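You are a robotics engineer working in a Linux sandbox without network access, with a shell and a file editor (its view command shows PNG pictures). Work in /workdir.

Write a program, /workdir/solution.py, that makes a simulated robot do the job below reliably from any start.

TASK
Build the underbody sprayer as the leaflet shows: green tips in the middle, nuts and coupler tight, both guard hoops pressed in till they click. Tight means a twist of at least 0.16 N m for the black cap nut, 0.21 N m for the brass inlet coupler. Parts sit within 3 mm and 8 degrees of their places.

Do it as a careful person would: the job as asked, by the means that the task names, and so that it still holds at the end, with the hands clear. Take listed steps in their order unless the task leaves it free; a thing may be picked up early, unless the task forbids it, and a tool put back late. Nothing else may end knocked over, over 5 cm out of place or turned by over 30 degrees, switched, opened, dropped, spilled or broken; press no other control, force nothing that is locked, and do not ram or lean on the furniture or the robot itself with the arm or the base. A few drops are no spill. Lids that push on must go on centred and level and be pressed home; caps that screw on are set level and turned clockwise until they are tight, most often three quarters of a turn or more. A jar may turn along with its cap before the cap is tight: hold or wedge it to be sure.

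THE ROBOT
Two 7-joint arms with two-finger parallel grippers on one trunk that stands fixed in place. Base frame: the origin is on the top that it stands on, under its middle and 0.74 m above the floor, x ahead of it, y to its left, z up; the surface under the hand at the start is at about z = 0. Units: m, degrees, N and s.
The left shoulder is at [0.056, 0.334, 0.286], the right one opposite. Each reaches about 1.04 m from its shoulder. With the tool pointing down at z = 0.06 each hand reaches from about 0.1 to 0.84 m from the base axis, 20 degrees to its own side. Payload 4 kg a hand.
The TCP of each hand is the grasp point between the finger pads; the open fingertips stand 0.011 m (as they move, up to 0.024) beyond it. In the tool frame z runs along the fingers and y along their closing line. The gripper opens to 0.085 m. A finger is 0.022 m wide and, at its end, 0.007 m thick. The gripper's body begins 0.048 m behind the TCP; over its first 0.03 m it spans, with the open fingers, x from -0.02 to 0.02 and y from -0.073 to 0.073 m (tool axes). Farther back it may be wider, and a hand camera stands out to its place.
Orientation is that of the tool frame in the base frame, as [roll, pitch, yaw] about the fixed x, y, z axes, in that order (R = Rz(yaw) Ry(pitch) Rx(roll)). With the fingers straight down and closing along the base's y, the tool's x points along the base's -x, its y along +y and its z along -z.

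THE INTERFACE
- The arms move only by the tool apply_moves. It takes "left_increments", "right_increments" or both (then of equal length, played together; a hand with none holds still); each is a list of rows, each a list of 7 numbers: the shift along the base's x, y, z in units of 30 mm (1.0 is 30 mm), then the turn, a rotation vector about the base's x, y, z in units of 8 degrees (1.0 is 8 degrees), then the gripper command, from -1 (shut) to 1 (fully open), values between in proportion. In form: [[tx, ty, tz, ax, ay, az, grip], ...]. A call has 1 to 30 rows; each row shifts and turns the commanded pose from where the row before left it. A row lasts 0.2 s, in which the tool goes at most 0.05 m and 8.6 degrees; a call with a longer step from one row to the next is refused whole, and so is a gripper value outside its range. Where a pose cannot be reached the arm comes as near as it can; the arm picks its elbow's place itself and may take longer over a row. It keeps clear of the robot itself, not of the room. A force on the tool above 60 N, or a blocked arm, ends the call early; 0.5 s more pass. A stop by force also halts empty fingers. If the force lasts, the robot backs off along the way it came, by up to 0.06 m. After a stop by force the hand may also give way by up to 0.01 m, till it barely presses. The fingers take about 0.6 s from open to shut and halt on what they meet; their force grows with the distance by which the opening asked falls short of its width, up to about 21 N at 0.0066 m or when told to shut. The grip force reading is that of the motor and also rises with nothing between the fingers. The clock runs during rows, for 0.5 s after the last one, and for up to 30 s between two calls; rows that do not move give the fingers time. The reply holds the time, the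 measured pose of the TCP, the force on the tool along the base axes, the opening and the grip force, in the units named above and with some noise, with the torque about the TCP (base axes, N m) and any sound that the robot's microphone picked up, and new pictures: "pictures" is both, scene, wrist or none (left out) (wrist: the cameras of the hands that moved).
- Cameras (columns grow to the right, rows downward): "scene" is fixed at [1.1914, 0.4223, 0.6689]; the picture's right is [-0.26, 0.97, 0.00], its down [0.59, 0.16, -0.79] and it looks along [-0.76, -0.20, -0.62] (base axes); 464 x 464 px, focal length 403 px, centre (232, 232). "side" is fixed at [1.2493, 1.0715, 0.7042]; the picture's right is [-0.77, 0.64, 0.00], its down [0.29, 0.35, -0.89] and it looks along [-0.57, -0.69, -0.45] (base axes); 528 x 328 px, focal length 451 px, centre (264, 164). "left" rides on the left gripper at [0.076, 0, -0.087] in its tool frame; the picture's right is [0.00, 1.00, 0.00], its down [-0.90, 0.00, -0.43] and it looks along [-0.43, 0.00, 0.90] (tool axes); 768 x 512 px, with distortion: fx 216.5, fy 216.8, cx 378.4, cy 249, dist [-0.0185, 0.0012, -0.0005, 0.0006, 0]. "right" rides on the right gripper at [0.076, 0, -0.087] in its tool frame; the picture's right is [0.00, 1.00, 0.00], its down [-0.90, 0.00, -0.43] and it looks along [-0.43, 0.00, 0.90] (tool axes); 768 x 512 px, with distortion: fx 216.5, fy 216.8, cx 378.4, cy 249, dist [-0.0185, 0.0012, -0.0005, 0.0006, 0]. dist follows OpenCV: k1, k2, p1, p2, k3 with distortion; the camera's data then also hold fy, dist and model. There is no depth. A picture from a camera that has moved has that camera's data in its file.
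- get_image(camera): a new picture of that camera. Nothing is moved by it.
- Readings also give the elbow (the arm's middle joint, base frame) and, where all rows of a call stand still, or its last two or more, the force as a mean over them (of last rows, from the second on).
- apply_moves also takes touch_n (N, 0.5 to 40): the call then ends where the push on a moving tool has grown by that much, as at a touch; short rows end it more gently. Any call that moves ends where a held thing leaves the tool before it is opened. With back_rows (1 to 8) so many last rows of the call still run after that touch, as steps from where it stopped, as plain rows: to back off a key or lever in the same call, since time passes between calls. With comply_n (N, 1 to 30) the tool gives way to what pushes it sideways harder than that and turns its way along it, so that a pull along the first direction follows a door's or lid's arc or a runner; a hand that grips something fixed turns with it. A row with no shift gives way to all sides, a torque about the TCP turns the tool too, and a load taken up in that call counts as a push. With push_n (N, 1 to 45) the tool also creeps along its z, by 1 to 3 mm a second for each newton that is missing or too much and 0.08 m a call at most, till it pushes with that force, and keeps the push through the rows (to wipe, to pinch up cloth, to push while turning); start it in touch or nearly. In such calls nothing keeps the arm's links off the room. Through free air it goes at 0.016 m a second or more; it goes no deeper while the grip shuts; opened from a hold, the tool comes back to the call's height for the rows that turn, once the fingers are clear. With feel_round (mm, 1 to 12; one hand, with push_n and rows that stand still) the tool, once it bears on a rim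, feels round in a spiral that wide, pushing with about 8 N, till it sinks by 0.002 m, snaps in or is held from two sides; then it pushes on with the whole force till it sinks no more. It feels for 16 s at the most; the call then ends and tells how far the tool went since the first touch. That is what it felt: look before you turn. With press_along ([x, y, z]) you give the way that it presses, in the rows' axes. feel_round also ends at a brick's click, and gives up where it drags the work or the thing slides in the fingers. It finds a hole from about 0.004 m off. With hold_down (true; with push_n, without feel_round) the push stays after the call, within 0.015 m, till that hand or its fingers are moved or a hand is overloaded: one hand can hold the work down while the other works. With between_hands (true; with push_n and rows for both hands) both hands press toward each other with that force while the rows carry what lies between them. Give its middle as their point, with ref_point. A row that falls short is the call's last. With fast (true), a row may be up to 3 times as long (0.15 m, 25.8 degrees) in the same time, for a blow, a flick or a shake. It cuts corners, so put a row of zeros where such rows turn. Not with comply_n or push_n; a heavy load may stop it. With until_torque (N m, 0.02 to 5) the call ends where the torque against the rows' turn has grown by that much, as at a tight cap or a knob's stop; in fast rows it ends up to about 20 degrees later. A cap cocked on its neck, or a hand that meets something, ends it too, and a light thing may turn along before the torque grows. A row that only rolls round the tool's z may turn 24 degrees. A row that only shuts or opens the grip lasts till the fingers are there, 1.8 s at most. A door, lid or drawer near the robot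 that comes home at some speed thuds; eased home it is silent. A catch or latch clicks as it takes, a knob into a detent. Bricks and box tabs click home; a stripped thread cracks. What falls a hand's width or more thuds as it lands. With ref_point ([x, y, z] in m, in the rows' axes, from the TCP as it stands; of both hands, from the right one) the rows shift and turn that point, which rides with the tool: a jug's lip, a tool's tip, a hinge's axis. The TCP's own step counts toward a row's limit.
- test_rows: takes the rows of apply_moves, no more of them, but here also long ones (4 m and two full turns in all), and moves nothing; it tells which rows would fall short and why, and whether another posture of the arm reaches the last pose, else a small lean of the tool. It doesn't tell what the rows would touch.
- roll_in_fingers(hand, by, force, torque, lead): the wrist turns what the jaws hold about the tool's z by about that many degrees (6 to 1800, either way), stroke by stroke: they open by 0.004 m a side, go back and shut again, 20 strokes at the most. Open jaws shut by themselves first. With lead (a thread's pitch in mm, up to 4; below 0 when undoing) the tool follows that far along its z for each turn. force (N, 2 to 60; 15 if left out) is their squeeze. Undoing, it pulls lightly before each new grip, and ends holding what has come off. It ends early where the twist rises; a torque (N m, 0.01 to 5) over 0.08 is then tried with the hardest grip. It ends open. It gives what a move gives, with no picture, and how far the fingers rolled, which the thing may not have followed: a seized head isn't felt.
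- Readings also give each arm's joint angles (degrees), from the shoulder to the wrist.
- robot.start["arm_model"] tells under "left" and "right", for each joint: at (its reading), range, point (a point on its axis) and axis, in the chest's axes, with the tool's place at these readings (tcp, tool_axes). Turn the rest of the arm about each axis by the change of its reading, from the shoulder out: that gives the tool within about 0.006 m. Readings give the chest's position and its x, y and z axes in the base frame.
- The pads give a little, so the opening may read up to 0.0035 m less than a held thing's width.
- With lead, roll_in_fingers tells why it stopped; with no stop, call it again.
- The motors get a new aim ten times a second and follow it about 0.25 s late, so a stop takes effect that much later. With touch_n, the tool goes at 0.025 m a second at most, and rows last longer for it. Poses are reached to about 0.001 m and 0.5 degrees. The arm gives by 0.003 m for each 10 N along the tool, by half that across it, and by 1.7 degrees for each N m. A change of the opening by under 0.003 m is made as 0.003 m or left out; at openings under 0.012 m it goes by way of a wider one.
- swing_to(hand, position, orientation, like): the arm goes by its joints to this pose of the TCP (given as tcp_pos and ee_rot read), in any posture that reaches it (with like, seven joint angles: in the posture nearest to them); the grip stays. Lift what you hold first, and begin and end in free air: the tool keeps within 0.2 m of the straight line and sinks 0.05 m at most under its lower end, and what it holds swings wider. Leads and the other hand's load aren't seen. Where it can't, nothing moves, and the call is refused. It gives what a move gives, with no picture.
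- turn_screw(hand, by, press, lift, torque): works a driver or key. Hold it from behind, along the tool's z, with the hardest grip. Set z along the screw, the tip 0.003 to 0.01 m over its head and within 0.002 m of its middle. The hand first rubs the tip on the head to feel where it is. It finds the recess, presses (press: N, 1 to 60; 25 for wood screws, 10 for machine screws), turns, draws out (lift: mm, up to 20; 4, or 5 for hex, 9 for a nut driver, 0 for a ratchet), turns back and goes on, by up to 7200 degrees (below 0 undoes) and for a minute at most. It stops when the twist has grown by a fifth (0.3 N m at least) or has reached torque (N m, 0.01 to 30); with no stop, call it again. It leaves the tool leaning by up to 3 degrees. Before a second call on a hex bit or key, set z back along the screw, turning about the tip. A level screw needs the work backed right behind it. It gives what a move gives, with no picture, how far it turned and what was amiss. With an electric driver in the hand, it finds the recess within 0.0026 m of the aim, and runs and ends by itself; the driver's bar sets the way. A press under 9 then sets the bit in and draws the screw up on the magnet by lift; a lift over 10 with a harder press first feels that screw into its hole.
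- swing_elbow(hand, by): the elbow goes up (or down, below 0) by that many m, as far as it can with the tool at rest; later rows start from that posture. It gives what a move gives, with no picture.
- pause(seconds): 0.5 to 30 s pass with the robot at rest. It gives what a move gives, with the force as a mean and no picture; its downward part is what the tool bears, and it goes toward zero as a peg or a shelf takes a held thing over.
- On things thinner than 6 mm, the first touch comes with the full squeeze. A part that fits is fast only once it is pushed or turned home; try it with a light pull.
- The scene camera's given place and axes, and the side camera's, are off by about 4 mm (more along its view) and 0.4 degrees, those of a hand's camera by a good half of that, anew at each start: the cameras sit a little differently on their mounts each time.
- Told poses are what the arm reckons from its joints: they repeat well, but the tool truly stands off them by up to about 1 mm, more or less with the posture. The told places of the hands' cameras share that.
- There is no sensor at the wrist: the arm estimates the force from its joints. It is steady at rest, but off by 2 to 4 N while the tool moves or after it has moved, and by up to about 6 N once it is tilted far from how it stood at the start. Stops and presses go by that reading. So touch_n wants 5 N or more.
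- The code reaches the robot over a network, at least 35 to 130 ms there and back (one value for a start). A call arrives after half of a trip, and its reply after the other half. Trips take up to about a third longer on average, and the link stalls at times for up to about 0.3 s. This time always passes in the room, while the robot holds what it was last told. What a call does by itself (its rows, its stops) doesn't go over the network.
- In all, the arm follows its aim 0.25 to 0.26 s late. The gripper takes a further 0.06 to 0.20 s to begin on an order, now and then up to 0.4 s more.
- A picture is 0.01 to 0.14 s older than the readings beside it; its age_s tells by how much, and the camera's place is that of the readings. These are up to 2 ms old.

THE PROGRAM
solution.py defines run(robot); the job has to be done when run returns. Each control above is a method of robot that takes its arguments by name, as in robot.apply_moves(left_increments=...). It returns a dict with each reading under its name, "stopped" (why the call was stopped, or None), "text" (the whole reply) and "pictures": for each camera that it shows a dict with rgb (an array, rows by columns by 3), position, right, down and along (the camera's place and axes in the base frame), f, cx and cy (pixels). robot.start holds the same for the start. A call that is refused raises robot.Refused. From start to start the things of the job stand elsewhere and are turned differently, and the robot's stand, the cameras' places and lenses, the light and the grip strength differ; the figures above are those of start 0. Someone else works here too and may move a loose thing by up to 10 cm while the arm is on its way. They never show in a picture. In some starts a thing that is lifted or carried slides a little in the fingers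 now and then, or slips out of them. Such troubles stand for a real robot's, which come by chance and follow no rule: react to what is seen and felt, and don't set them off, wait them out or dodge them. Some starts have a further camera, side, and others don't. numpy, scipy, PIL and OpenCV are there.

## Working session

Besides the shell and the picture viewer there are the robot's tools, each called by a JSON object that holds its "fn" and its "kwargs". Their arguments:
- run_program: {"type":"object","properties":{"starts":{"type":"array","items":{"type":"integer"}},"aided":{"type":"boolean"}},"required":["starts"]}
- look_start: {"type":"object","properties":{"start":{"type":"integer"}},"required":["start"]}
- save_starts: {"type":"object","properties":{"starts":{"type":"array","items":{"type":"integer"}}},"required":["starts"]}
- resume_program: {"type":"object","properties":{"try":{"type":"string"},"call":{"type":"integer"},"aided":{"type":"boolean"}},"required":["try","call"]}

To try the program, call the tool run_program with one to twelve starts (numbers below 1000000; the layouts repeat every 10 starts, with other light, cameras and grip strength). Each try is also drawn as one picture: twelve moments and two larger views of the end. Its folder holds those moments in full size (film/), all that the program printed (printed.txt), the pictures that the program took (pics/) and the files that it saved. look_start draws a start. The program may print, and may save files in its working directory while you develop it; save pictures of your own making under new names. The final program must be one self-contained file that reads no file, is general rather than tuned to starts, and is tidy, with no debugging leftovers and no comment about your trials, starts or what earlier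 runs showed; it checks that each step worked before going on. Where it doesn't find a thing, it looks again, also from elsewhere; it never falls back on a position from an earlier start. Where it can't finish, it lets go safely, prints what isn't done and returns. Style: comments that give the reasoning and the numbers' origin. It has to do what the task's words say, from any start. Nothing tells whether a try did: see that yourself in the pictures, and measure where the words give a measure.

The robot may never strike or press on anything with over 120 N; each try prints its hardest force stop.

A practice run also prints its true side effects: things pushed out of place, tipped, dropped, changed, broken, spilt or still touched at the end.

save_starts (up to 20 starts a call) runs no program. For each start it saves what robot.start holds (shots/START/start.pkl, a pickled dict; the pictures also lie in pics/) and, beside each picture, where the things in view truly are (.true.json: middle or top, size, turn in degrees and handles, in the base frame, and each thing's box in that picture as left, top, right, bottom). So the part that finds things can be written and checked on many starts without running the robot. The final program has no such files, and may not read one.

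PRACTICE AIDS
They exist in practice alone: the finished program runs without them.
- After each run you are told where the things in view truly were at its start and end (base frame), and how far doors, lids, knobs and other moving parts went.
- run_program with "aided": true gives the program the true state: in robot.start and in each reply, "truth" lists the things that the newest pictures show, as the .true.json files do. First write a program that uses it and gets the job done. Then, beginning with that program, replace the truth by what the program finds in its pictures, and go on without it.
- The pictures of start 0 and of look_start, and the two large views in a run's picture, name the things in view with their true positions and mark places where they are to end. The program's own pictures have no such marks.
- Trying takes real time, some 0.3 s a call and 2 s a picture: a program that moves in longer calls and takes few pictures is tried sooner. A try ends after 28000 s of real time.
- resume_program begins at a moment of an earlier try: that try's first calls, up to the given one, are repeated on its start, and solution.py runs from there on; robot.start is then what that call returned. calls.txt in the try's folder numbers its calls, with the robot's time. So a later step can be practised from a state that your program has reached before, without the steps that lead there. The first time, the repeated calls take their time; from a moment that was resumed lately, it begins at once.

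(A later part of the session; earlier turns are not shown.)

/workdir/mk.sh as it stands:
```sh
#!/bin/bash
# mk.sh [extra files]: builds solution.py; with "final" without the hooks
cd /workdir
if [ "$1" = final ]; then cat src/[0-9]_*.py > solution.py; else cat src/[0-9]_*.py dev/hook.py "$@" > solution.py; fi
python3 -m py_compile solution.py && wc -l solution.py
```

```bash
cd /workdir; ./mk.sh; wc -l solution.py; awk 'length>100' solution.py | head; python3 -c "import ast;ast.parse(open('solution.py').read())"; cat src/7_caps*; 
```

```text
1758 solution.py
1758 solution.py
def _part(p): return '%s [%s] yaw %.0f tilt %.0f score %.2f' % (p.kind.name, _mm(p.middle), wrap(p.yaw), p.tilt, p.score)
def _grasp(g): return 'None' if not g else '%s pose [%s] open %.1f cost %.1f' % (_part(g.part), _mm(g.pose), g.opening * 1000, g.cost) + (' -> %s tool %s' % (_part(g.goal), make_pose(np.zeros(3), g.axes)[3:].round()) if g.goal else '')
            extra = [l for l in r['text'].split('\n') if not l.startswith(('left', 'right', 'chest', 'time_s', 'truth', 'stopped', 'pictures')) and l.strip()]
            L('  #%d' % _S['calls'], name[:5], len(rows), {k: v for k, v in kw.items() if 'incr' not in k} or '', 'p [%s]' % _mm([*r['left_tcp_pos'], e[2], -e[1], wrap(e[0] - 180)]), 'F', r['left_ft_force'], 'Mz', r['left_moment'][2], 'w %.1f' % (r['left_grip_width'] * 1000), 'J', [round(j) for j in r['left_joint angles']], 'ez %.2f' % r['left_elbow'][2], ('STOP ' + r['stopped'][:110]) if r['stopped'] else '', ' | '.join(x[:160] for x in extra if not (r['stopped'] and r['stopped'][:30] in x)))
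    d = dict(v.picture); d.update(pose=job.arm.pose, width=job.arm.width, mount=job.mount, truth=_S.get('truth'), inside=job.inside if job.held else None, held=job.held.part.kind.name if job.held else None, bar=job.bench.bar, tray=job.bench.tray)
            p0 = job.held.part; half = {'strainer': .0155, 'tip': .011, 'nut': .0125, 'coupler': .026, 'hoop': .049}[p0.kind.family]
            ctr = job.arm.pose[:3] + ax @ (job.inside + (p0.at(half) - p0.middle) @ rot(*job.held.pose[3:]))
            tr = 'TRUE off %s tilt %s' % (_mm((t['centre'] - ctr) @ rot(job.arm.pose[3])), t['tilt'])
            p = replace(job.held.part, middle=mid, yaw=job.held.part.yaw + job.arm.pose[3] - job.held.pose[3])
            L('INHAND', p.kind.name, 'shift', _mm((f.middle - p.middle) @ rot(job.arm.pose[3])), 'score %.2f' % f.score, tr)


# ---------------------------------------------------------------- screwing

PITCH = 0.002 / 360                      # of the threads, for each degree
TIGHT = {NUT: 0.16, COUPLER: 0.21}       # N m, from the task
AMPLE = 0.45                             # twice that; at about 0.6 the bar would turn along


class Screwing:
    """Screws a cap down stroke by stroke. It meets its seat after 780 to 1200 degrees.

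    There the fingers slip round it, at a twist that rises to about 0.4 N m once in 30 degrees.
    That is tight enough, and too little to strip the thread.
    """

    def __init__(self, arm, seat, cap, tilt):
        self.arm, self.seat, self.cap, self.tilt = arm, seat, cap, tilt
        self.idle = []   # readings of the twist while there is none

    def pose(self, yaw, further=0.0):
        sunk = min((self.seat.turned + further) * PITCH, self.seat.rest - self.seat.home)
        return raised(standing_pose(self.cap, yaw, self.tilt), -sunk)

    def turn(self, by, row=20.0, **options):
        """Turns the hand clockwise about the cap's axis.

        Shut, it follows the thread and bears down by 2 mm, some 5 N, which steadies the bar.
        """
        start, shut = self.arm.aim[3], self.arm.opening == 0
        steps = np.linspace(0, by, int(abs(by) / (row + 0.1)) + 2)[1:]
        poses = [raised(self.pose(start - step, shut * step), -0.002 * shut) for step in steps]
        self.arm.follow(poses, fast=row > 8, **options)
        self.seat.turned += shut * (start - self.arm.aim[3])

    def feel(self):
        """Twists on through up to 30 degrees; returns the mean and the highest twist it held.

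        One reading is off by up to 0.1 N m, so only means of several count.
        """
        twists, peak = [], 0.0
        while len(twists) < 12 and peak < AMPLE and (len(twists) != 4 or np.mean(twists) > 0.05):
            self.turn(2.5)
            twists.append(self.arm.twist - np.mean(self.idle))
            peak = max(peak, sum(twists[-3:]) / 3)
        return np.mean(twists), peak

    def run(self, first, last):
        """Begins with the open fingers round the cap, at yaw `first`."""
        arm, seat, before = self.arm, self.seat, 0.0
        for stroke in range(round(2000 / (first - last))):
            self.idle.append(arm.twist)
            arm.take_hold(self.cap.kind, STANDING[self.cap.kind.family][0])
            self.idle.append(arm.twist)
            if seat.turned > 700:
                # A cap that runs free takes under 0.03 N m, one on its seat 0.2 in the mean.
                mean, peak = self.feel()
                if peak >= AMPLE:
                    return
                if peak > TIGHT[seat.kind] and (mean > 0.17 or min(mean, before) > 0.1):
                    self.turn(35, row=7)   # makes sure of one whole slip on the seat
                    return
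                before = mean
            if stroke == 0:   # pressed, so that the thread takes
                self.turn(min(arm.aim[3] - last, 120), row=7.5, push_n=5)
            elif seat.turned < 600:
                self.turn(arm.aim[3] - last)
            else:
                self.turn(arm.aim[3] - last, until_torque=0.3)
            arm.grip(0.041)
            self.idle.append(arm.twist)
            self.turn(arm.aim[3] - first)
        raise Trouble(f'the {seat.kind.name} does not get tight')
```

```bash
cd /workdir; cat src/8_job*; cat mk.sh; cat dev/hook.py
```

```text
# ---------------------------------------------------------------- the job

# A part counts as inside its seat once it is no more than this above its rest.
SLACK = {'strainer': 0.010, 'tip': 0.003, 'nut': 0.0025, 'coupler': 0.0025, 'hoop': 0.007}
# Where to try again (mm, in the tool's x and y). The fingers centre a part along y only.
NUDGES = [(0, 0), (1, 0), (-1, 0), (0, 1), (0, -1), (2.2, 0), (-2.2, 0)]
SMALL = (NUT, COUPLER, RED, BLUE, GREEN, YELLOW)


class Job:
    def __init__(self, robot):
        self.arm, self.bench = Arm(robot), Bench()
        # A fit to a picture that shows nothing of use ends in one of the last two.
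        self.faults = (Trouble, robot.Refused, ValueError, cv2.error)
        self.mount = None     # the hand camera's error, once it is measured
        self.surveys = 0
        self.surveyed = ()    # the kinds whose places are known
        self.bar_known = False
        self.held = None      # the grasp whose part is in the fingers
        self.inside = None    # that part's middle, in the tool's frame
        self.load = np.zeros((0, 4))   # and its outline, as balls

    # -------- moving and looking

    def balls(self):
        """The hand and its load. The fingers may take part of the next move to open or close."""
        narrow, wide = sorted(np.round([self.arm.width, self.arm.opening or self.arm.width], 3))
        return np.vstack([hand_balls(wide, narrow), self.load])

    def slipped(self):
        return self.held and self.arm.width < self.held.width - 0.0045

    def check_hold(self):
        if self.slipped():
            raise Trouble(f'the {self.held.part.kind.name} slipped out of the fingers')

    def travel(self, goal, **options):
        self.arm.go(*self.bench.route(self.arm.aim, goal, self.balls()), **options)
        self.check_hold()

    def unwind(self):
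        """Rises over the leaflet's top and takes a roomy posture again, if there is need."""
        arm = self.arm
        if arm.wound_up:
            arm.move(within_reach(raised(arm.aim, max(0.33 - arm.aim[2], 0))))
            arm.unwind()
            self.check_hold()

    def view(self):
        mount = np.zeros(6) if self.mount is None else self.mount
        return View(self.arm.picture(), mount, self.arm.pose, self.arm.width)

    def look_at(self, point, yaw, tilt, height=0.16):
        """Puts the camera straight over a point, or as near to that as there is room for."""
        axes, rods = rot(yaw, np.clip(tilt, -7, 21)), self.bench.rods()
        shifts = product(np.arange(0, 0.25, 0.02), np.arange(0, 0.11, 0.025))
        for higher, aside in sorted(shifts, key=sum):
            eye = point + (height + higher) * UP + aside * heading(yaw)
            pose = within_reach(make_pose(eye - axes @ CAMERA, axes))
            if (self.bench.clearance(pose, self.balls(), rods) > 0.018
                    and apart(wrist_and_elbow(pose)[0], SHOULDER) > 0.12):
                break
        self.travel(pose, rest=1)
        return self.view()

    def look_at_seat(self, seat, yaw, tilt):
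        point = np.r_[self.bench.mounted(seat).middle[:2], seat.entry]
        return self.look_at(point, yaw, tilt, 0.24 if seat.kind is HOOP else 0.16)

    def look_at_part(self, part, yaw, tilt):
        if part.kind is not HOOP:
            return self.look_at(part.middle, yaw, tilt)
        # From straight above, a hoop's top mirrors the lamps and looks as pale as the wood.
        across = heading(part.yaw) * np.sign(heading(part.yaw)[0])
        return self.look_at(part.middle + 0.05 * across, yaw, tilt, 0.19)

    def see_mounted(self, seat):
        tilt, yaw, _ = working_range(self.bench, seat)
        return self.bench.see_mounted(seat, self.look_at_part(self.bench.mounted(seat), yaw, tilt))

    def survey(self, kinds):
        """Finds the bar and the parts of these kinds afresh, each time from other places."""
        bench, views = self.bench, []
        shift = 0.03 * heading(137 * self.surveys) * (self.surveys > 0)
        self.surveys += 1
        self.unwind()
        if not self.held:
            self.arm.opening = OPEN   # the fingers hide least so
        if self.mount is None:
            for pose in (0.35, 0.22, 0.33, 0, 0, 0), (0.45, 0.17, 0.33, -70, 0, 0):
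                self.arm.go(np.r_[shift, 0, 0, 0] + pose, rest=1)
                views.append(self.view())
            bench.read_fixtures(views)

        # Three sides of the bar show its place and, the first time, how the camera sits.
        middle = np.r_[bench.bar[:2], 0] + shift
        close = [self.look_at(middle + 0.07 * heading(yaw), yaw, tilt, 0.29)
                 for yaw, tilt in ((-75, 0), (65, 0), (0, 5))]
        views += close
        mounts = np.outer([0, -5, 5], np.eye(6)[2]) if self.mount is None else [()]
        guess = search(views, BAR_PATTERN)
        bar, mount, share = best_fit(close, bench.bar_edges(), guess, mounts=mounts)
        if share < (0.45 if self.mount is None else 0.25):   # a good fit has 0.7, or 0.5 later on
            raise Trouble('the bar is not clearly seen')
        bench.bar, self.bar_known = bar, True
        if self.mount is None:
            self.mount = mount
            for view in views:
                view.aim(mount)
        if kinds:
            views += (self.view_hoops if HOOP in kinds else self.view_tray)(views, shift)
            bench.read_parts(views, kinds)
            if bench.missing():
                bench.read_parts(views + self.view_beside_bar(shift), kinds)
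            self.surveyed = kinds

    def view_tray(self, views, shift):
        points = np.r_[self.bench.tray[:2], 0] + shift + [(-0.02, y, 0) for y in (-0.16, 0, 0.15)]
        close = [self.look_at(point, bearing(point) / 2, 8, 0.24) for point in points]
        # Only the rings tell the tray's two long sides apart, so both ways round are tried.
        views = views + close
        tray, _, share = best_fit(views, TRAY_EDGES, search(views, TRAY_PATTERN), turns=(0, 180))
        if share < 0.2:
            raise Trouble('the tray is not clearly seen')
        self.bench.tray = tray
        return close

    def view_beside_bar(self, shift):
        """Looks along both sides of the bar, where a part that fell may lie hidden."""
        spots = [(x, 0.09 * side, 0) for side in (-1, 1) for x in side * np.array([-0.2, 0, 0.2])]
        return [self.look_at(point, bearing(point), 0, 0.26)
                for point in placed(spots, self.bench.bar) + shift]

    def view_hoops(self, views, shift):
        """Looks closely where the other views show the most orange, leaving out a fitted hoop."""
        for seat, view in product(self.bench.steps[-1], views):
            if seat.filled:
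                view.hide(view.project(self.bench.mounted(seat).carry(HOOP.rims).reshape(-1, 3)))
        orange = cv2.GaussianBlur(level_map(views, 'orange', 0.08), (0, 0), 10)
        middle = np.r_[MAP.reshape(-1, 2)[(orange * self.bench.top).argmax()], 0] + shift
        return [self.look_at(middle + step, max(yaw, bearing(middle) - 60), -7, 0.31)
                for step, yaw in (((0.1, 0.02, 0), -75), ((0, -0.07, 0), -90), ((0.05, 0, 0), -30))]

    # -------- taking and setting down

    def reach_for(self, kind, pose, opening):
        """Lowers the open fingers round a part."""
        arm = self.arm
        arm.opening = opening
        self.travel(raised(pose, HOVER))
        if arm.move(raised(pose, 0.004), pose, step=0.005, touch_n=8):
            if arm.pose[2] > pose[2] + 0.004:
                raise Trouble(f'the fingers met something beside the {kind.name}')
            arm.go(raised(arm.aim, 0.001))

    def replan(self, grasp):
        better = plan(self.bench, grasp.part, grasp.seat, like=grasp.pose)
        if not better:
            raise Trouble(f'the {grasp.part.kind.name} is out of reach')
        return better

    def take(self, grasp):
        """Looks, grips and lifts. Does nothing more if the part lies otherwise than was thought."""
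        arm, bench, part = self.arm, self.bench, grasp.part
        self.unwind()
        arm.opening = max(grasp.opening, 0.04)
        above = self.look_at_part(part, *grasp.pose[3:5])
        bench.refresh(part, above)
        grasp = self.replan(grasp)
        self.travel(raised(grasp.pose, HOVER), rest=1)

        # A second view tells how it lies, and that nobody has moved it meanwhile.
        found = bench.identify(part, [above, self.view()])
        if found.score < 0.45 or apart(found.middle, part.middle) > 0.006:
            raise Trouble(f'the {part.kind.name} is not where it was')
        if not (found.upright and part.upright):
            surprise = abs(found.tilt - part.tilt) > 20
            part.middle, part.yaw, part.tilt = found.middle, found.yaw, found.tilt
            if surprise:
                return
            grasp = self.replan(grasp)
        self.reach_for(part.kind, grasp.pose, grasp.opening)
        arm.take_hold(part.kind, grasp.width)

        pose, axes = arm.pose, rot(*arm.pose[3:])
        self.held = replace(grasp, pose=pose)
        self.inside = (part.middle - pose[:3]) @ axes * [1, 0, 1]   # the fingers centre it in y
        rims = part.carry(part.kind.rims[:, ::4].reshape(-1, 3))
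        self.load = np.c_[(rims - pose[:3]) @ axes, np.zeros(len(rims))]
        bench.loose.remove(part)
        arm.go(raised(arm.aim, 0.02), raised(arm.aim, HOVER), step=0.008)
        self.check_hold()

    def carrying(self, part, axes):
        """The pose that brings the held part to where `part` is."""
        return make_pose(part.middle - axes @ self.inside, axes)

    def let_go(self, by=0.008):
        self.arm.grip(min(self.arm.width + by, OPEN))
        self.held, self.load = None, self.load[:0]

    def rise(self, by=HOVER):
        self.arm.go(raised(self.arm.aim, 0.012), raised(self.arm.aim, by), step=0.015)

    def give_up_hold(self):
        """Decides to set the held part down as it was, to be gripped afresh."""
        held = self.held
        way = 1 if abs(wrap(held.pose[3] - held.part.yaw)) < 90 else -1
        _, held.goal, held.axes = plan_setting_down(
            self.bench, held.part, free_spots(self.bench, held.part), held.part.tilt,
            held.pose[4], way, self.inside, held.balls)
        if not held.goal:
            held.goal, held.axes = held.part, rot(*held.pose[3:])

    def set_down(self):
        goal, pose = self.held.goal, self.carrying(self.held.goal, self.held.axes)
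        self.travel(raised(pose, HOVER))
        if not self.arm.move(raised(pose, 0.008), step=0.005, touch_n=8):
            self.arm.move(raised(pose, -0.002), step=0.001, touch_n=5)
        self.check_hold()
        self.let_go()
        self.bench.loose.append(goal)
        self.rise()

    # -------- putting parts in

    def put(self):
        """Sets the held part in its seat and lets go."""
        seat, (tilt, roll) = self.held.seat, self.held.pose[4:]
        yaws = seat_yaws(self.bench, seat, 7 * round(tilt / 7))
        if not yaws:
            return self.give_up_hold()
        _, first, _ = working_range(self.bench, seat)
        yaw = min(yaws, key=lambda other: abs(other - first))
        if seat.kind is HOOP:   # in line with the sockets, the hoop would hide one of them
            goal = self.bench.locate(seat, self.look_at_seat(seat, yaw - 45 * np.sign(yaw), 0))
            yaw = min(yaws_for(goal), key=lambda other: abs(other - yaw))
        else:
            view = self.look_at_seat(seat, yaw, tilt)
            if self.bench.see_mounted(seat, view):
                seat.filled = True
                self.give_up_hold()
                raise Trouble(f'the seat has its {seat.kind.name} already')
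            goal = self.bench.locate(seat, view)
        self.arm.clicked = False
        if not self.insert(seat, self.carrying(goal, rot(yaw, tilt, roll))):
            self.give_up_hold()
            raise Trouble(f'the {seat.kind.name} would not go in')
        self.let_go()
        seat.filled, seat.turned = True, 0.0
        self.rise()

    def insert(self, seat, pose):
        """Lowers the held part gently; where it lands on the rim, tries beside that."""
        def inside():
            self.check_hold()
            return arm.pose[2] - pose[2] < SLACK[seat.kind.family]

        arm, over = self.arm, raised(pose, seat.entry - seat.rest + 0.004)
        cap = seat.kind in (NUT, COUPLER)
        self.travel(raised(over, 0.016))
        for x, y in NUDGES[:3] if cap else NUDGES:
            nudge = np.r_[placed([x * MM, y * MM, 0], (0, 0, pose[3])), 0, 0, 0]
            # The stop comes 0.3 s late, so slow rows keep the push under 10 N.
            if not arm.move(over + nudge, step=0.004, touch_n=8):
                arm.move(raised(pose, -0.002) + nudge, step=0.0012, touch_n=6)
            # A cap has under 1 mm of play, but sits firmly enough in the fingers to be guided in.
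            for feeling in ({}, {'feel_round': 4}) if cap else ():
                if not inside():
                    arm.follow([arm.aim] * 10, push_n=7, **feeling)
            if inside():
                return True
            over[2] = max(over[2], arm.pose[2] + 0.003)
            arm.go(np.r_[arm.aim[:2], over[2:]], step=0.005)
        self.rise()
        return False

    def finish(self, seat):
        """Sees that the part is in its seat, then screws a cap tight or presses a hoop home."""
        part = self.see_mounted(seat)
        if not part:   # putting it in may have dragged the bar
            self.survey(())
            part = self.see_mounted(seat)
        if not part:
            seat.filled = False
            raise Trouble(f'the {seat.kind.name} is not seen in its seat')
        if seat.rest == seat.home:
            seat.done = True
            return
        seat.failures += 1       # until it has worked
        self.bar_known = False   # the bar is light, and this work drags it a little
        tilt, yaw, last = working_range(self.bench, seat)
        width = STANDING[seat.kind.family][0]
        if seat.kind is HOOP:
            pose = standing_pose(part, min(yaws_for(part), key=lambda y: abs(y - yaw)), tilt)
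            self.reach_for(HOOP, pose, width + 0.016)
            self.arm.take_hold(HOOP, width)
            self.press()
        else:
            screwing = Screwing(self.arm, seat, part, tilt)
            pose = screwing.pose(yaw)
            self.reach_for(seat.kind, pose, width + 0.012)
            screwing.run(yaw, last)
        seat.done = True
        self.let_go(0.02 if seat.kind is HOOP else 0.008)
        self.rise(pose[2] + HOVER - self.arm.aim[2])

    def press(self):
        """Presses a hoop home; its clips take at about 25 N.

        It may first slide up between the fingers, by some 20 mm, till their links bear on it.
        """
        arm, start = self.arm, self.arm.aim
        for force, depth in (30, 0.03), (40, 0.04):
            arm.move(raised(start, -depth), step=0.0012, touch_n=force)
            arm.move(np.r_[start[:2], arm.pose[2], start[3:]], step=0.005)   # eases off
            if arm.clicked:
                return
        raise Trouble('the hoop did not click')

    # -------- the steps

    def next_grasp(self, seats):
        """The easiest grasp for any of the empty seats; standing parts go first and make room."""
        bench, grasps = self.bench, []
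        for kind in dict.fromkeys(seat.kind for seat in seats):
            seat = max((seat for seat in seats if seat.kind is kind),
                       key=lambda seat: apart(bench.mounted(seat).middle, SHOULDER))
            grasps += [plan(bench, part, seat) for part in bench.loose if part.kind is kind]
        grasps = [grasp for grasp in grasps if grasp]
        if grasps and seats[0].kind is HOOP:   # the one with more room is kept for the near seat
            return min(grasps, key=lambda grasp: grasp.part.middle[0])
        if grasps:
            return min(grasps, key=lambda grasp: grasp.cost + 6 * bool(grasp.goal))

        # A part that is nowhere else may have dropped into its seat, or been overlooked there.
        for seat in seats:
            seat.filled = bool(self.see_mounted(seat))
        raise Trouble(f'no {seats[0].kind.name} is found within reach')

    def advance(self, seats):
        """Does the next thing toward finishing these seats."""
        filled = [seat for seat in seats if seat.filled]
        if self.held and self.held.goal:
            self.set_down()
        elif filled:
            self.finish(filled[0])
        elif self.held and self.held.seat in seats:
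            self.put()
        elif self.held:
            self.give_up_hold()
        elif seats[0].kind not in self.surveyed:
            self.survey((HOOP,) if seats[0].kind is HOOP else SMALL)
        elif not self.bar_known:
            self.survey(())
        else:
            self.take(self.next_grasp(seats))

    def get_clear(self):
        """Opens the fingers unless they carry something, and rises."""
        arm = self.arm
        arm.aim = arm.pose
        if arm.opening == 0 and (self.slipped() or not self.held):
            self.let_go()
        arm.move(raised(arm.aim, 0.02), within_reach(raised(arm.aim, 0.07)), step=0.015)

    def recover(self, seats):
        """After any trouble nothing is taken for granted, least of all the bar's place."""
        self.get_clear()
        self.surveyed = ()
        self.survey(() if self.held else (HOOP,) if seats[0].kind is HOOP else SMALL)

    def build(self):
        troubles, lost = 0, False
        for _ in range(250):
            seats = self.bench.open_seats()
            if not seats or troubles > 16:
                break
            try:
                if lost:
                    self.recover(seats)
                else:
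                    self.advance(seats)
                lost = False
            except self.faults as trouble:
                print(f'Trying again: {trouble}.')
                troubles, lost = troubles + 1, True

    def withdraw(self):
        """Sets down what is still held, and lifts the hand clear of everything."""
        arm = self.arm
        self.get_clear()
        if self.held:
            try:
                self.give_up_hold()
                self.set_down()
            except self.faults:   # then it is lowered right here, till it touches
                arm.move(raised(arm.aim, 0.02 - arm.aim[2]), step=0.003, touch_n=6)
                self.let_go()
        arm.move(within_reach(raised(arm.aim, max(0.3 - arm.aim[2], 0))))


def run(robot):
    job = Job(robot)
    job.arm.get_ready()
    job.build()
    job.withdraw()
    for seat in job.bench.seats:
        if not seat.done:
            state = 'is in its seat but not known to be fast' if seat.filled else 'is not fitted'
            print(f'Not done: one {seat.kind.name} {state}.')
    if all(seat.done for seat in job.bench.seats):
        print('The sprayer is built.')
#!/bin/bash
# mk.sh [extra files]: builds solution.py; with "final" without the hooks
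cd /workdir
if [ "$1" = final ]; then cat src/[0-9]_*.py > solution.py; else cat src/[0-9]_*.py dev/hook.py "$@" > solution.py; fi
python3 -m py_compile solution.py && wc -l solution.py


# ======== development hooks
import pickle as _pk, time as _time, traceback as _tb
np.set_printoptions(precision=4, suppress=True, linewidth=250)
_log = open('log.txt', 'w'); _S = {'n': 0, 't': 0, 'calls': 0}
_print = print
def L(*a):
    _log.write('%6.1f ' % _S['t'] + ' '.join(str(b) for b in a) + '\n'); _log.flush()
_S['limit'] = 10
def print(*a):
    L('PRINT', *a); _print('%.0f s:' % _S['t'], *a)
    _S['limit'] -= 1
    if _S['limit'] < 0: raise RuntimeError('dev limit')
def _mm(p): return ' '.join('%.1f' % v for v in np.asarray(p) * ([1000] * 3 + [1] * 3)[:len(p)])
def _part(p): return '%s [%s] yaw %.0f tilt %.0f score %.2f' % (p.kind.name, _mm(p.middle), wrap(p.yaw), p.tilt, p.score)
def _grasp(g): return 'None' if not g else '%s pose [%s] open %.1f cost %.1f' % (_part(g.part), _mm(g.pose), g.opening * 1000, g.cost) + (' -> %s tool %s' % (_part(g.goal), make_pose(np.zeros(3), g.axes)[3:].round()) if g.goal else '')
class _Robot:
    def __init__(s, r): s.r = r; s.start = r.start; s.Refused = r.Refused
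    def __getattr__(s, name):
        f = getattr(s.r, name)
        def call(**kw):
            _S['calls'] += 1
            r = f(**kw)
            if name == 'get_image':
                _S['truth'] = r.get('truth'); return r
            _S['t'] = r['time_s']; e = r['left_ee_rot']
            rows = kw.get('left_increments', [])
            extra = [l for l in r['text'].split('\n') if not l.startswith(('left', 'right', 'chest', 'time_s', 'truth', 'stopped', 'pictures')) and l.strip()]
            L('  #%d' % _S['calls'], name[:5], len(rows), {k: v for k, v in kw.items() if 'incr' not in k} or '', 'p [%s]' % _mm([*r['left_tcp_pos'], e[2], -e[1], wrap(e[0] - 180)]), 'F', r['left_ft_force'], 'Mz', r['left_moment'][2], 'w %.1f' % (r['left_grip_width'] * 1000), 'J', [round(j) for j in r['left_joint angles']], 'ez %.2f' % r['left_elbow'][2], ('STOP ' + r['stopped'][:110]) if r['stopped'] else '', ' | '.join(x[:160] for x in extra if not (r['stopped'] and r['stopped'][:30] in x)))
            return r
        return call
def _wrap(owner, name, after=None, before=None):
    g = globals(); f = getattr(owner, name) if owner else g[name]
    def w(*a, **k):
        if before: before(*a, **k)
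        r = f(*a, **k)
        if after: after(r, *a, **k)
        return r
    setattr(owner, name, w) if owner else g.__setitem__(name, w)
def _saveview(v, job):
    d = dict(v.picture); d.update(pose=job.arm.pose, width=job.arm.width, mount=job.mount, truth=_S.get('truth'), inside=job.inside if job.held else None, held=job.held.part.kind.name if job.held else None, bar=job.bench.bar, tray=job.bench.tray)
    d['rgb'] = cv2.imencode('.png', d['rgb'])[1]
    _pk.dump(d, open('v%03d.pkl' % _S['n'], 'wb')); L('VIEW', _S['n']); _S['n'] += 1
    if job.held and job.bench.top is not None:
        ax = rot(*job.arm.pose[3:]); mid = job.arm.pose[:3] + ax @ job.inside; tr = ''
        c = [t for t in _S.get('truth') or [] if job.held.part.kind.family in t['name']]
        if c:
            t = min(c, key=lambda t: np.linalg.norm(t['centre'] - mid))
            p0 = job.held.part; half = {'strainer': .0155, 'tip': .011, 'nut': .0125, 'coupler': .026, 'hoop': .049}[p0.kind.family]
            ctr = job.arm.pose[:3] + ax @ (job.inside + (p0.at(half) - p0.middle) @ rot(*job.held.pose[3:]))
            tr = 'TRUE off %s tilt %s' % (_mm((t['centre'] - ctr) @ rot(job.arm.pose[3])), t['tilt'])
        if job.held.part.upright:
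            p = replace(job.held.part, middle=mid, yaw=job.held.part.yaw + job.arm.pose[3] - job.held.pose[3])
            _, f = _fit(p, [Patch(v, p.kind, p.middle, job.bench.top)], p.at(0)[2])
            L('INHAND', p.kind.name, 'shift', _mm((f.middle - p.middle) @ rot(job.arm.pose[3])), 'score %.2f' % f.score, tr)
_fit = fit_part
_wrap(Job, 'view', _saveview)
_wrap(Job, 'survey', lambda r, j, *a: [L('SURVEY bar', j.bench.bar, 'tray', j.bench.tray, 'leaflet', j.bench.leaflet, 'mount', j.mount)] + [L('   ', _part(p)) for p in j.bench.loose])
_wrap(Job, 'take', before=lambda j, g: L('TAKE', _grasp(g), 'for', g.seat.spot))
_wrap(Job, 'replan', lambda r, *a: L('REPLAN', _grasp(r)))
_wrap(Job, 'put', before=lambda j: L('PUT', j.held.seat.kind.name, j.held.seat.spot))
_wrap(Job, 'finish', lambda r, j, s: L('DONE', s.kind.name, s.spot, 'turned %.0f' % s.turned))
_wrap(Job, 'insert', lambda r, j, s, p: L('INSERTED', r, 'above rest %.1f' % ((j.arm.pose[2] - p[2]) * 1000), 'nudge', _mm(j.arm.pose[:2] - p[:2])))
_wrap(Screwing, 'feel', lambda r, s: L('FEEL mean %.2f peak %.2f zero %.2f sd %.2f turned %.0f' % (*r, np.mean(s.idle), np.std(s.idle), s.seat.turned)))
_wrap(Screwing, 'run', before=lambda s, a, b: L('SCREW', s.tilt, a, b))
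_wrap(Job, 'set_down', before=lambda j: L('SETDOWN', _part(j.held.goal)))
_wrap(Bench, 'locate', lambda r, b, s, v: L('LOCATE', _part(r), 'off bar model', _mm(r.middle - b.mounted(s).middle)))
_wrap(Bench, 'see_mounted', lambda r, b, s, v: L('SEEN', r and _part(r)))
_wrap(None, 'fit_edges', lambda r, v, e, *a, **k: len(v) == 1 and L('edges', len(e), r[0], 'share %.2f' % r[2]))
_wrap(None, 'best_fit', lambda r, v, e, *a, **k: L('best', len(e), r[0], r[1], 'share %.2f' % r[2]))
_wrap(None, 'identify', lambda r, s, v, *a, **k: len(v) == 2 and L('identify', _part(r)))
_run = run
def run(robot):
    t0 = _time.time()
    try:
        _run(_Robot(robot))
    except Exception:
        L(_tb.format_exc()); _print(_tb.format_exc()[-700:])
    _print('wall %.0f s, sim %.0f s, %d pictures' % (_time.time() - t0, _S['t'], _S['n']))
```

{"fn": "run_program", "kwargs": {"starts": [70,77]}}

```text
start 70: the program ran to its end; ended at 1145 s after 693 calls; force stops 0; side effects: none; picture: runs/026_start70/film.png
truly, at the start (base frame, m): spray bar middle [0.39, 0.21, 0.039], turned 179.0 degrees; blue strainer middle [0.767, 0.335, 0.016], turned 61.0 degrees; yellow spray tip middle [0.722, 0.274, 0.016], turned -90.0 degrees; blue strainer middle [0.665, 0.332, 0.016], turned 132.0 degrees; green spray tip middle [0.722, 0.222, 0.016], turned -90.0 degrees; blue strainer middle [0.776, 0.191, 0.02], turned -173.0 degrees; green spray tip middle [0.756, 0.086, 0.015], turned -4.0 degrees; blue strainer middle [0.765, 0.246, 0.02], turned 151.0 degrees; yellow spray tip middle [0.722, 0.17, 0.016], turned -90.0 degrees; red strainer middle [0.759, 0.003, 0.016], turned 93.0 degrees; black cap nut middle [0.666, 0.274, 0.017], turned -90.0 degrees; black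 cap nut middle [0.716, 0.338, 0.013], turned 39.0 degrees; black cap nut middle [0.651, 0.195, 0.017], turned -46.0 degrees; black cap nut middle [0.666, 0.118, 0.017], turned -90.0 degrees; brass inlet coupler middle [0.565, 0.037, 0.016], turned -64.0 degrees; orange guard hoop middle [0.137, 0.177, 0.053], turned -175.0 degrees
truly, at the end (base frame, m): spray bar middle [0.383, 0.211, 0.039], turned 179.0 degrees; blue strainer middle [0.515, 0.222, 0.07], turned 51.0 degrees; yellow spray tip middle [0.252, 0.225, 0.091], turned -110.0 degrees; blue strainer middle [0.43, 0.223, 0.071], turned 113.0 degrees; green spray tip middle [0.43, 0.223, 0.091], turned -99.0 degrees; blue strainer middle [0.252, 0.224, 0.07], turned 76.0 degrees; green spray tip middle [0.337, 0.224, 0.091], turned -6.0 degrees; blue strainer middle [0.338, 0.224, 0.07], turned 140.0 degrees; yellow spray tip middle [0.515, 0.222, 0.091], turned -91.0 degrees; red strainer middle [0.383, 0.166, 0.07], turned 92.0 degrees; black cap nut middle [0.337, 0.224, 0.08], turned -125.0 degrees; black cap nut middle [0.251, 0.225, 0.08], turned 41.0 degrees; black cap nut middle [0.429, 0.223, 0.081], turned 19.0 degrees; black cap nut middle [0.515, 0.222, 0.08], turned -115.0 degrees; brass inlet coupler middle [0.383, 0.165, 0.091], turned -107.0 degrees; orange guard hoop middle [0.205, 0.213, 0.079], turned -180.0 degrees
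1145 s: The sprayer is built.
wall 2683 s, sim 1145 s, 95 pictures

start 77: the program ran to its end; ended at 1539 s after 953 calls; force stops 0; side effects: none; picture: runs/026_start77/film.png
truly, at the start (base frame, m): spray bar middle [0.295, 0.188, 0.039], turned -174.0 degrees; blue strainer middle [0.678, 0.274, 0.02], turned -90.0 degrees; yellow spray tip middle [0.622, 0.274, 0.016], turned -90.0 degrees; blue strainer middle [0.662, 0.332, 0.016], turned 1.0 degrees; green spray tip middle [0.641, 0.225, 0.015], turned 109.0 degrees; blue strainer middle [0.553, 0.336, 0.016], turned 114.0 degrees; green spray tip middle [0.628, 0.098, 0.015], turned 108.0 degrees; blue strainer middle [0.613, 0.333, 0.016], turned 76.0 degrees; yellow spray tip middle [0.622, 0.17, 0.016], turned -90.0 degrees; red strainer middle [0.678, 0.066, 0.02], turned -90.0 degrees; black cap nut middle [0.576, 0.282, 0.017], turned -57.0 degrees; black cap nut middle [0.566, 0.222, 0.017], turned -90.0 degrees; black cap nut middle [0.566, 0.17, 0.017], turned -90.0 degrees; black cap nut middle [0.566, 0.118, 0.017], turned -90.0 degrees; brass inlet coupler middle [0.48, 0.062, 0.016], turned -20.0 degrees; orange guard hoop middle [0.043, 0.191, 0.053], turned -172.0 degrees
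truly, at the end (base frame, m): spray bar middle [0.278, 0.183, 0.039], turned -178.0 degrees; blue strainer middle [0.146, 0.191, 0.07], turned -145.0 degrees; yellow spray tip middle [0.147, 0.191, 0.091], turned -144.0 degrees; blue strainer middle [0.409, 0.199, 0.07], turned -23.0 degrees; green spray tip middle [0.324, 0.196, 0.091], turned 83.0 degrees; blue strainer middle [0.232, 0.193, 0.071], turned 66.0 degrees; green spray tip middle [0.232, 0.193, 0.091], turned 83.0 degrees; blue strainer middle [0.324, 0.196, 0.07], turned 38.0 degrees; yellow spray tip middle [0.409, 0.199, 0.091], turned -94.0 degrees; red strainer middle [0.28, 0.138, 0.07], turned -119.0 degrees; black cap nut middle [0.146, 0.191, 0.08], turned -131.0 degrees; black cap nut middle [0.41, 0.2, 0.08], turned -113.0 degrees; black cap nut middle [0.232, 0.194, 0.081], turned -34.0 degrees; black cap nut middle [0.324, 0.197, 0.08], turned -99.0 degrees; brass inlet coupler middle [0.28, 0.137, 0.091], turned -128.0 degrees; orange guard hoop middle [0.091, 0.232, 0.032], turned 133.0 degrees
52 s: Trying again: the blue strainer is not where it was.
1142 s: Trying again: the orange hoop would not go in.
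1207 s: Trying again: no orange hoop is found within reach.
1247 s: Trying again: no orange hoop is found within reach.
1288 s: Trying again: no orange hoop is found within reach.
1331 s: Trying again: no orange hoop is found within reach.
1371 s: Trying again: no orange hoop is found within reach.
1416 s: Trying again: no orange hoop is found within reach.
1458 s: Trying again: no orange hoop is found within reach.
1496 s: Trying again: no orange hoop is found within reach.
1539 s: Trying again: no orange hoop is found within reach.
 next_grasp
    raise Trouble(f'no {seats[0].kind.name} is found within reach')
<run_path>.Trouble: no orange hoop is found within reach

During handling of the above exception, another exception occurred:

Traceback (most recent call last):
  File "solution.py", line 1755, in run
    _run(_Robot(robot))
    ~~~~^^^^^^^^^^^^^^^
  File "solution.py", line 1671, in run
    job.build()
    ~~~~~~~~~^^
  File "solution.py", line 1651, in build
    print(f'Trying again: {trouble}.')
    ~~~~~^^^^^^^^^^^^^^^^^^^^^^^^^^^^^
  File "solution.py", line 1692, in print
    if _S['limit'] < 0: raise RuntimeError('dev limit')
                        ^^^^^^^^^^^^^^^^^^^^^^^^^^^^^^^
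RuntimeError: dev limit

wall 3879 s, sim 1539 s, 228 pictures
```

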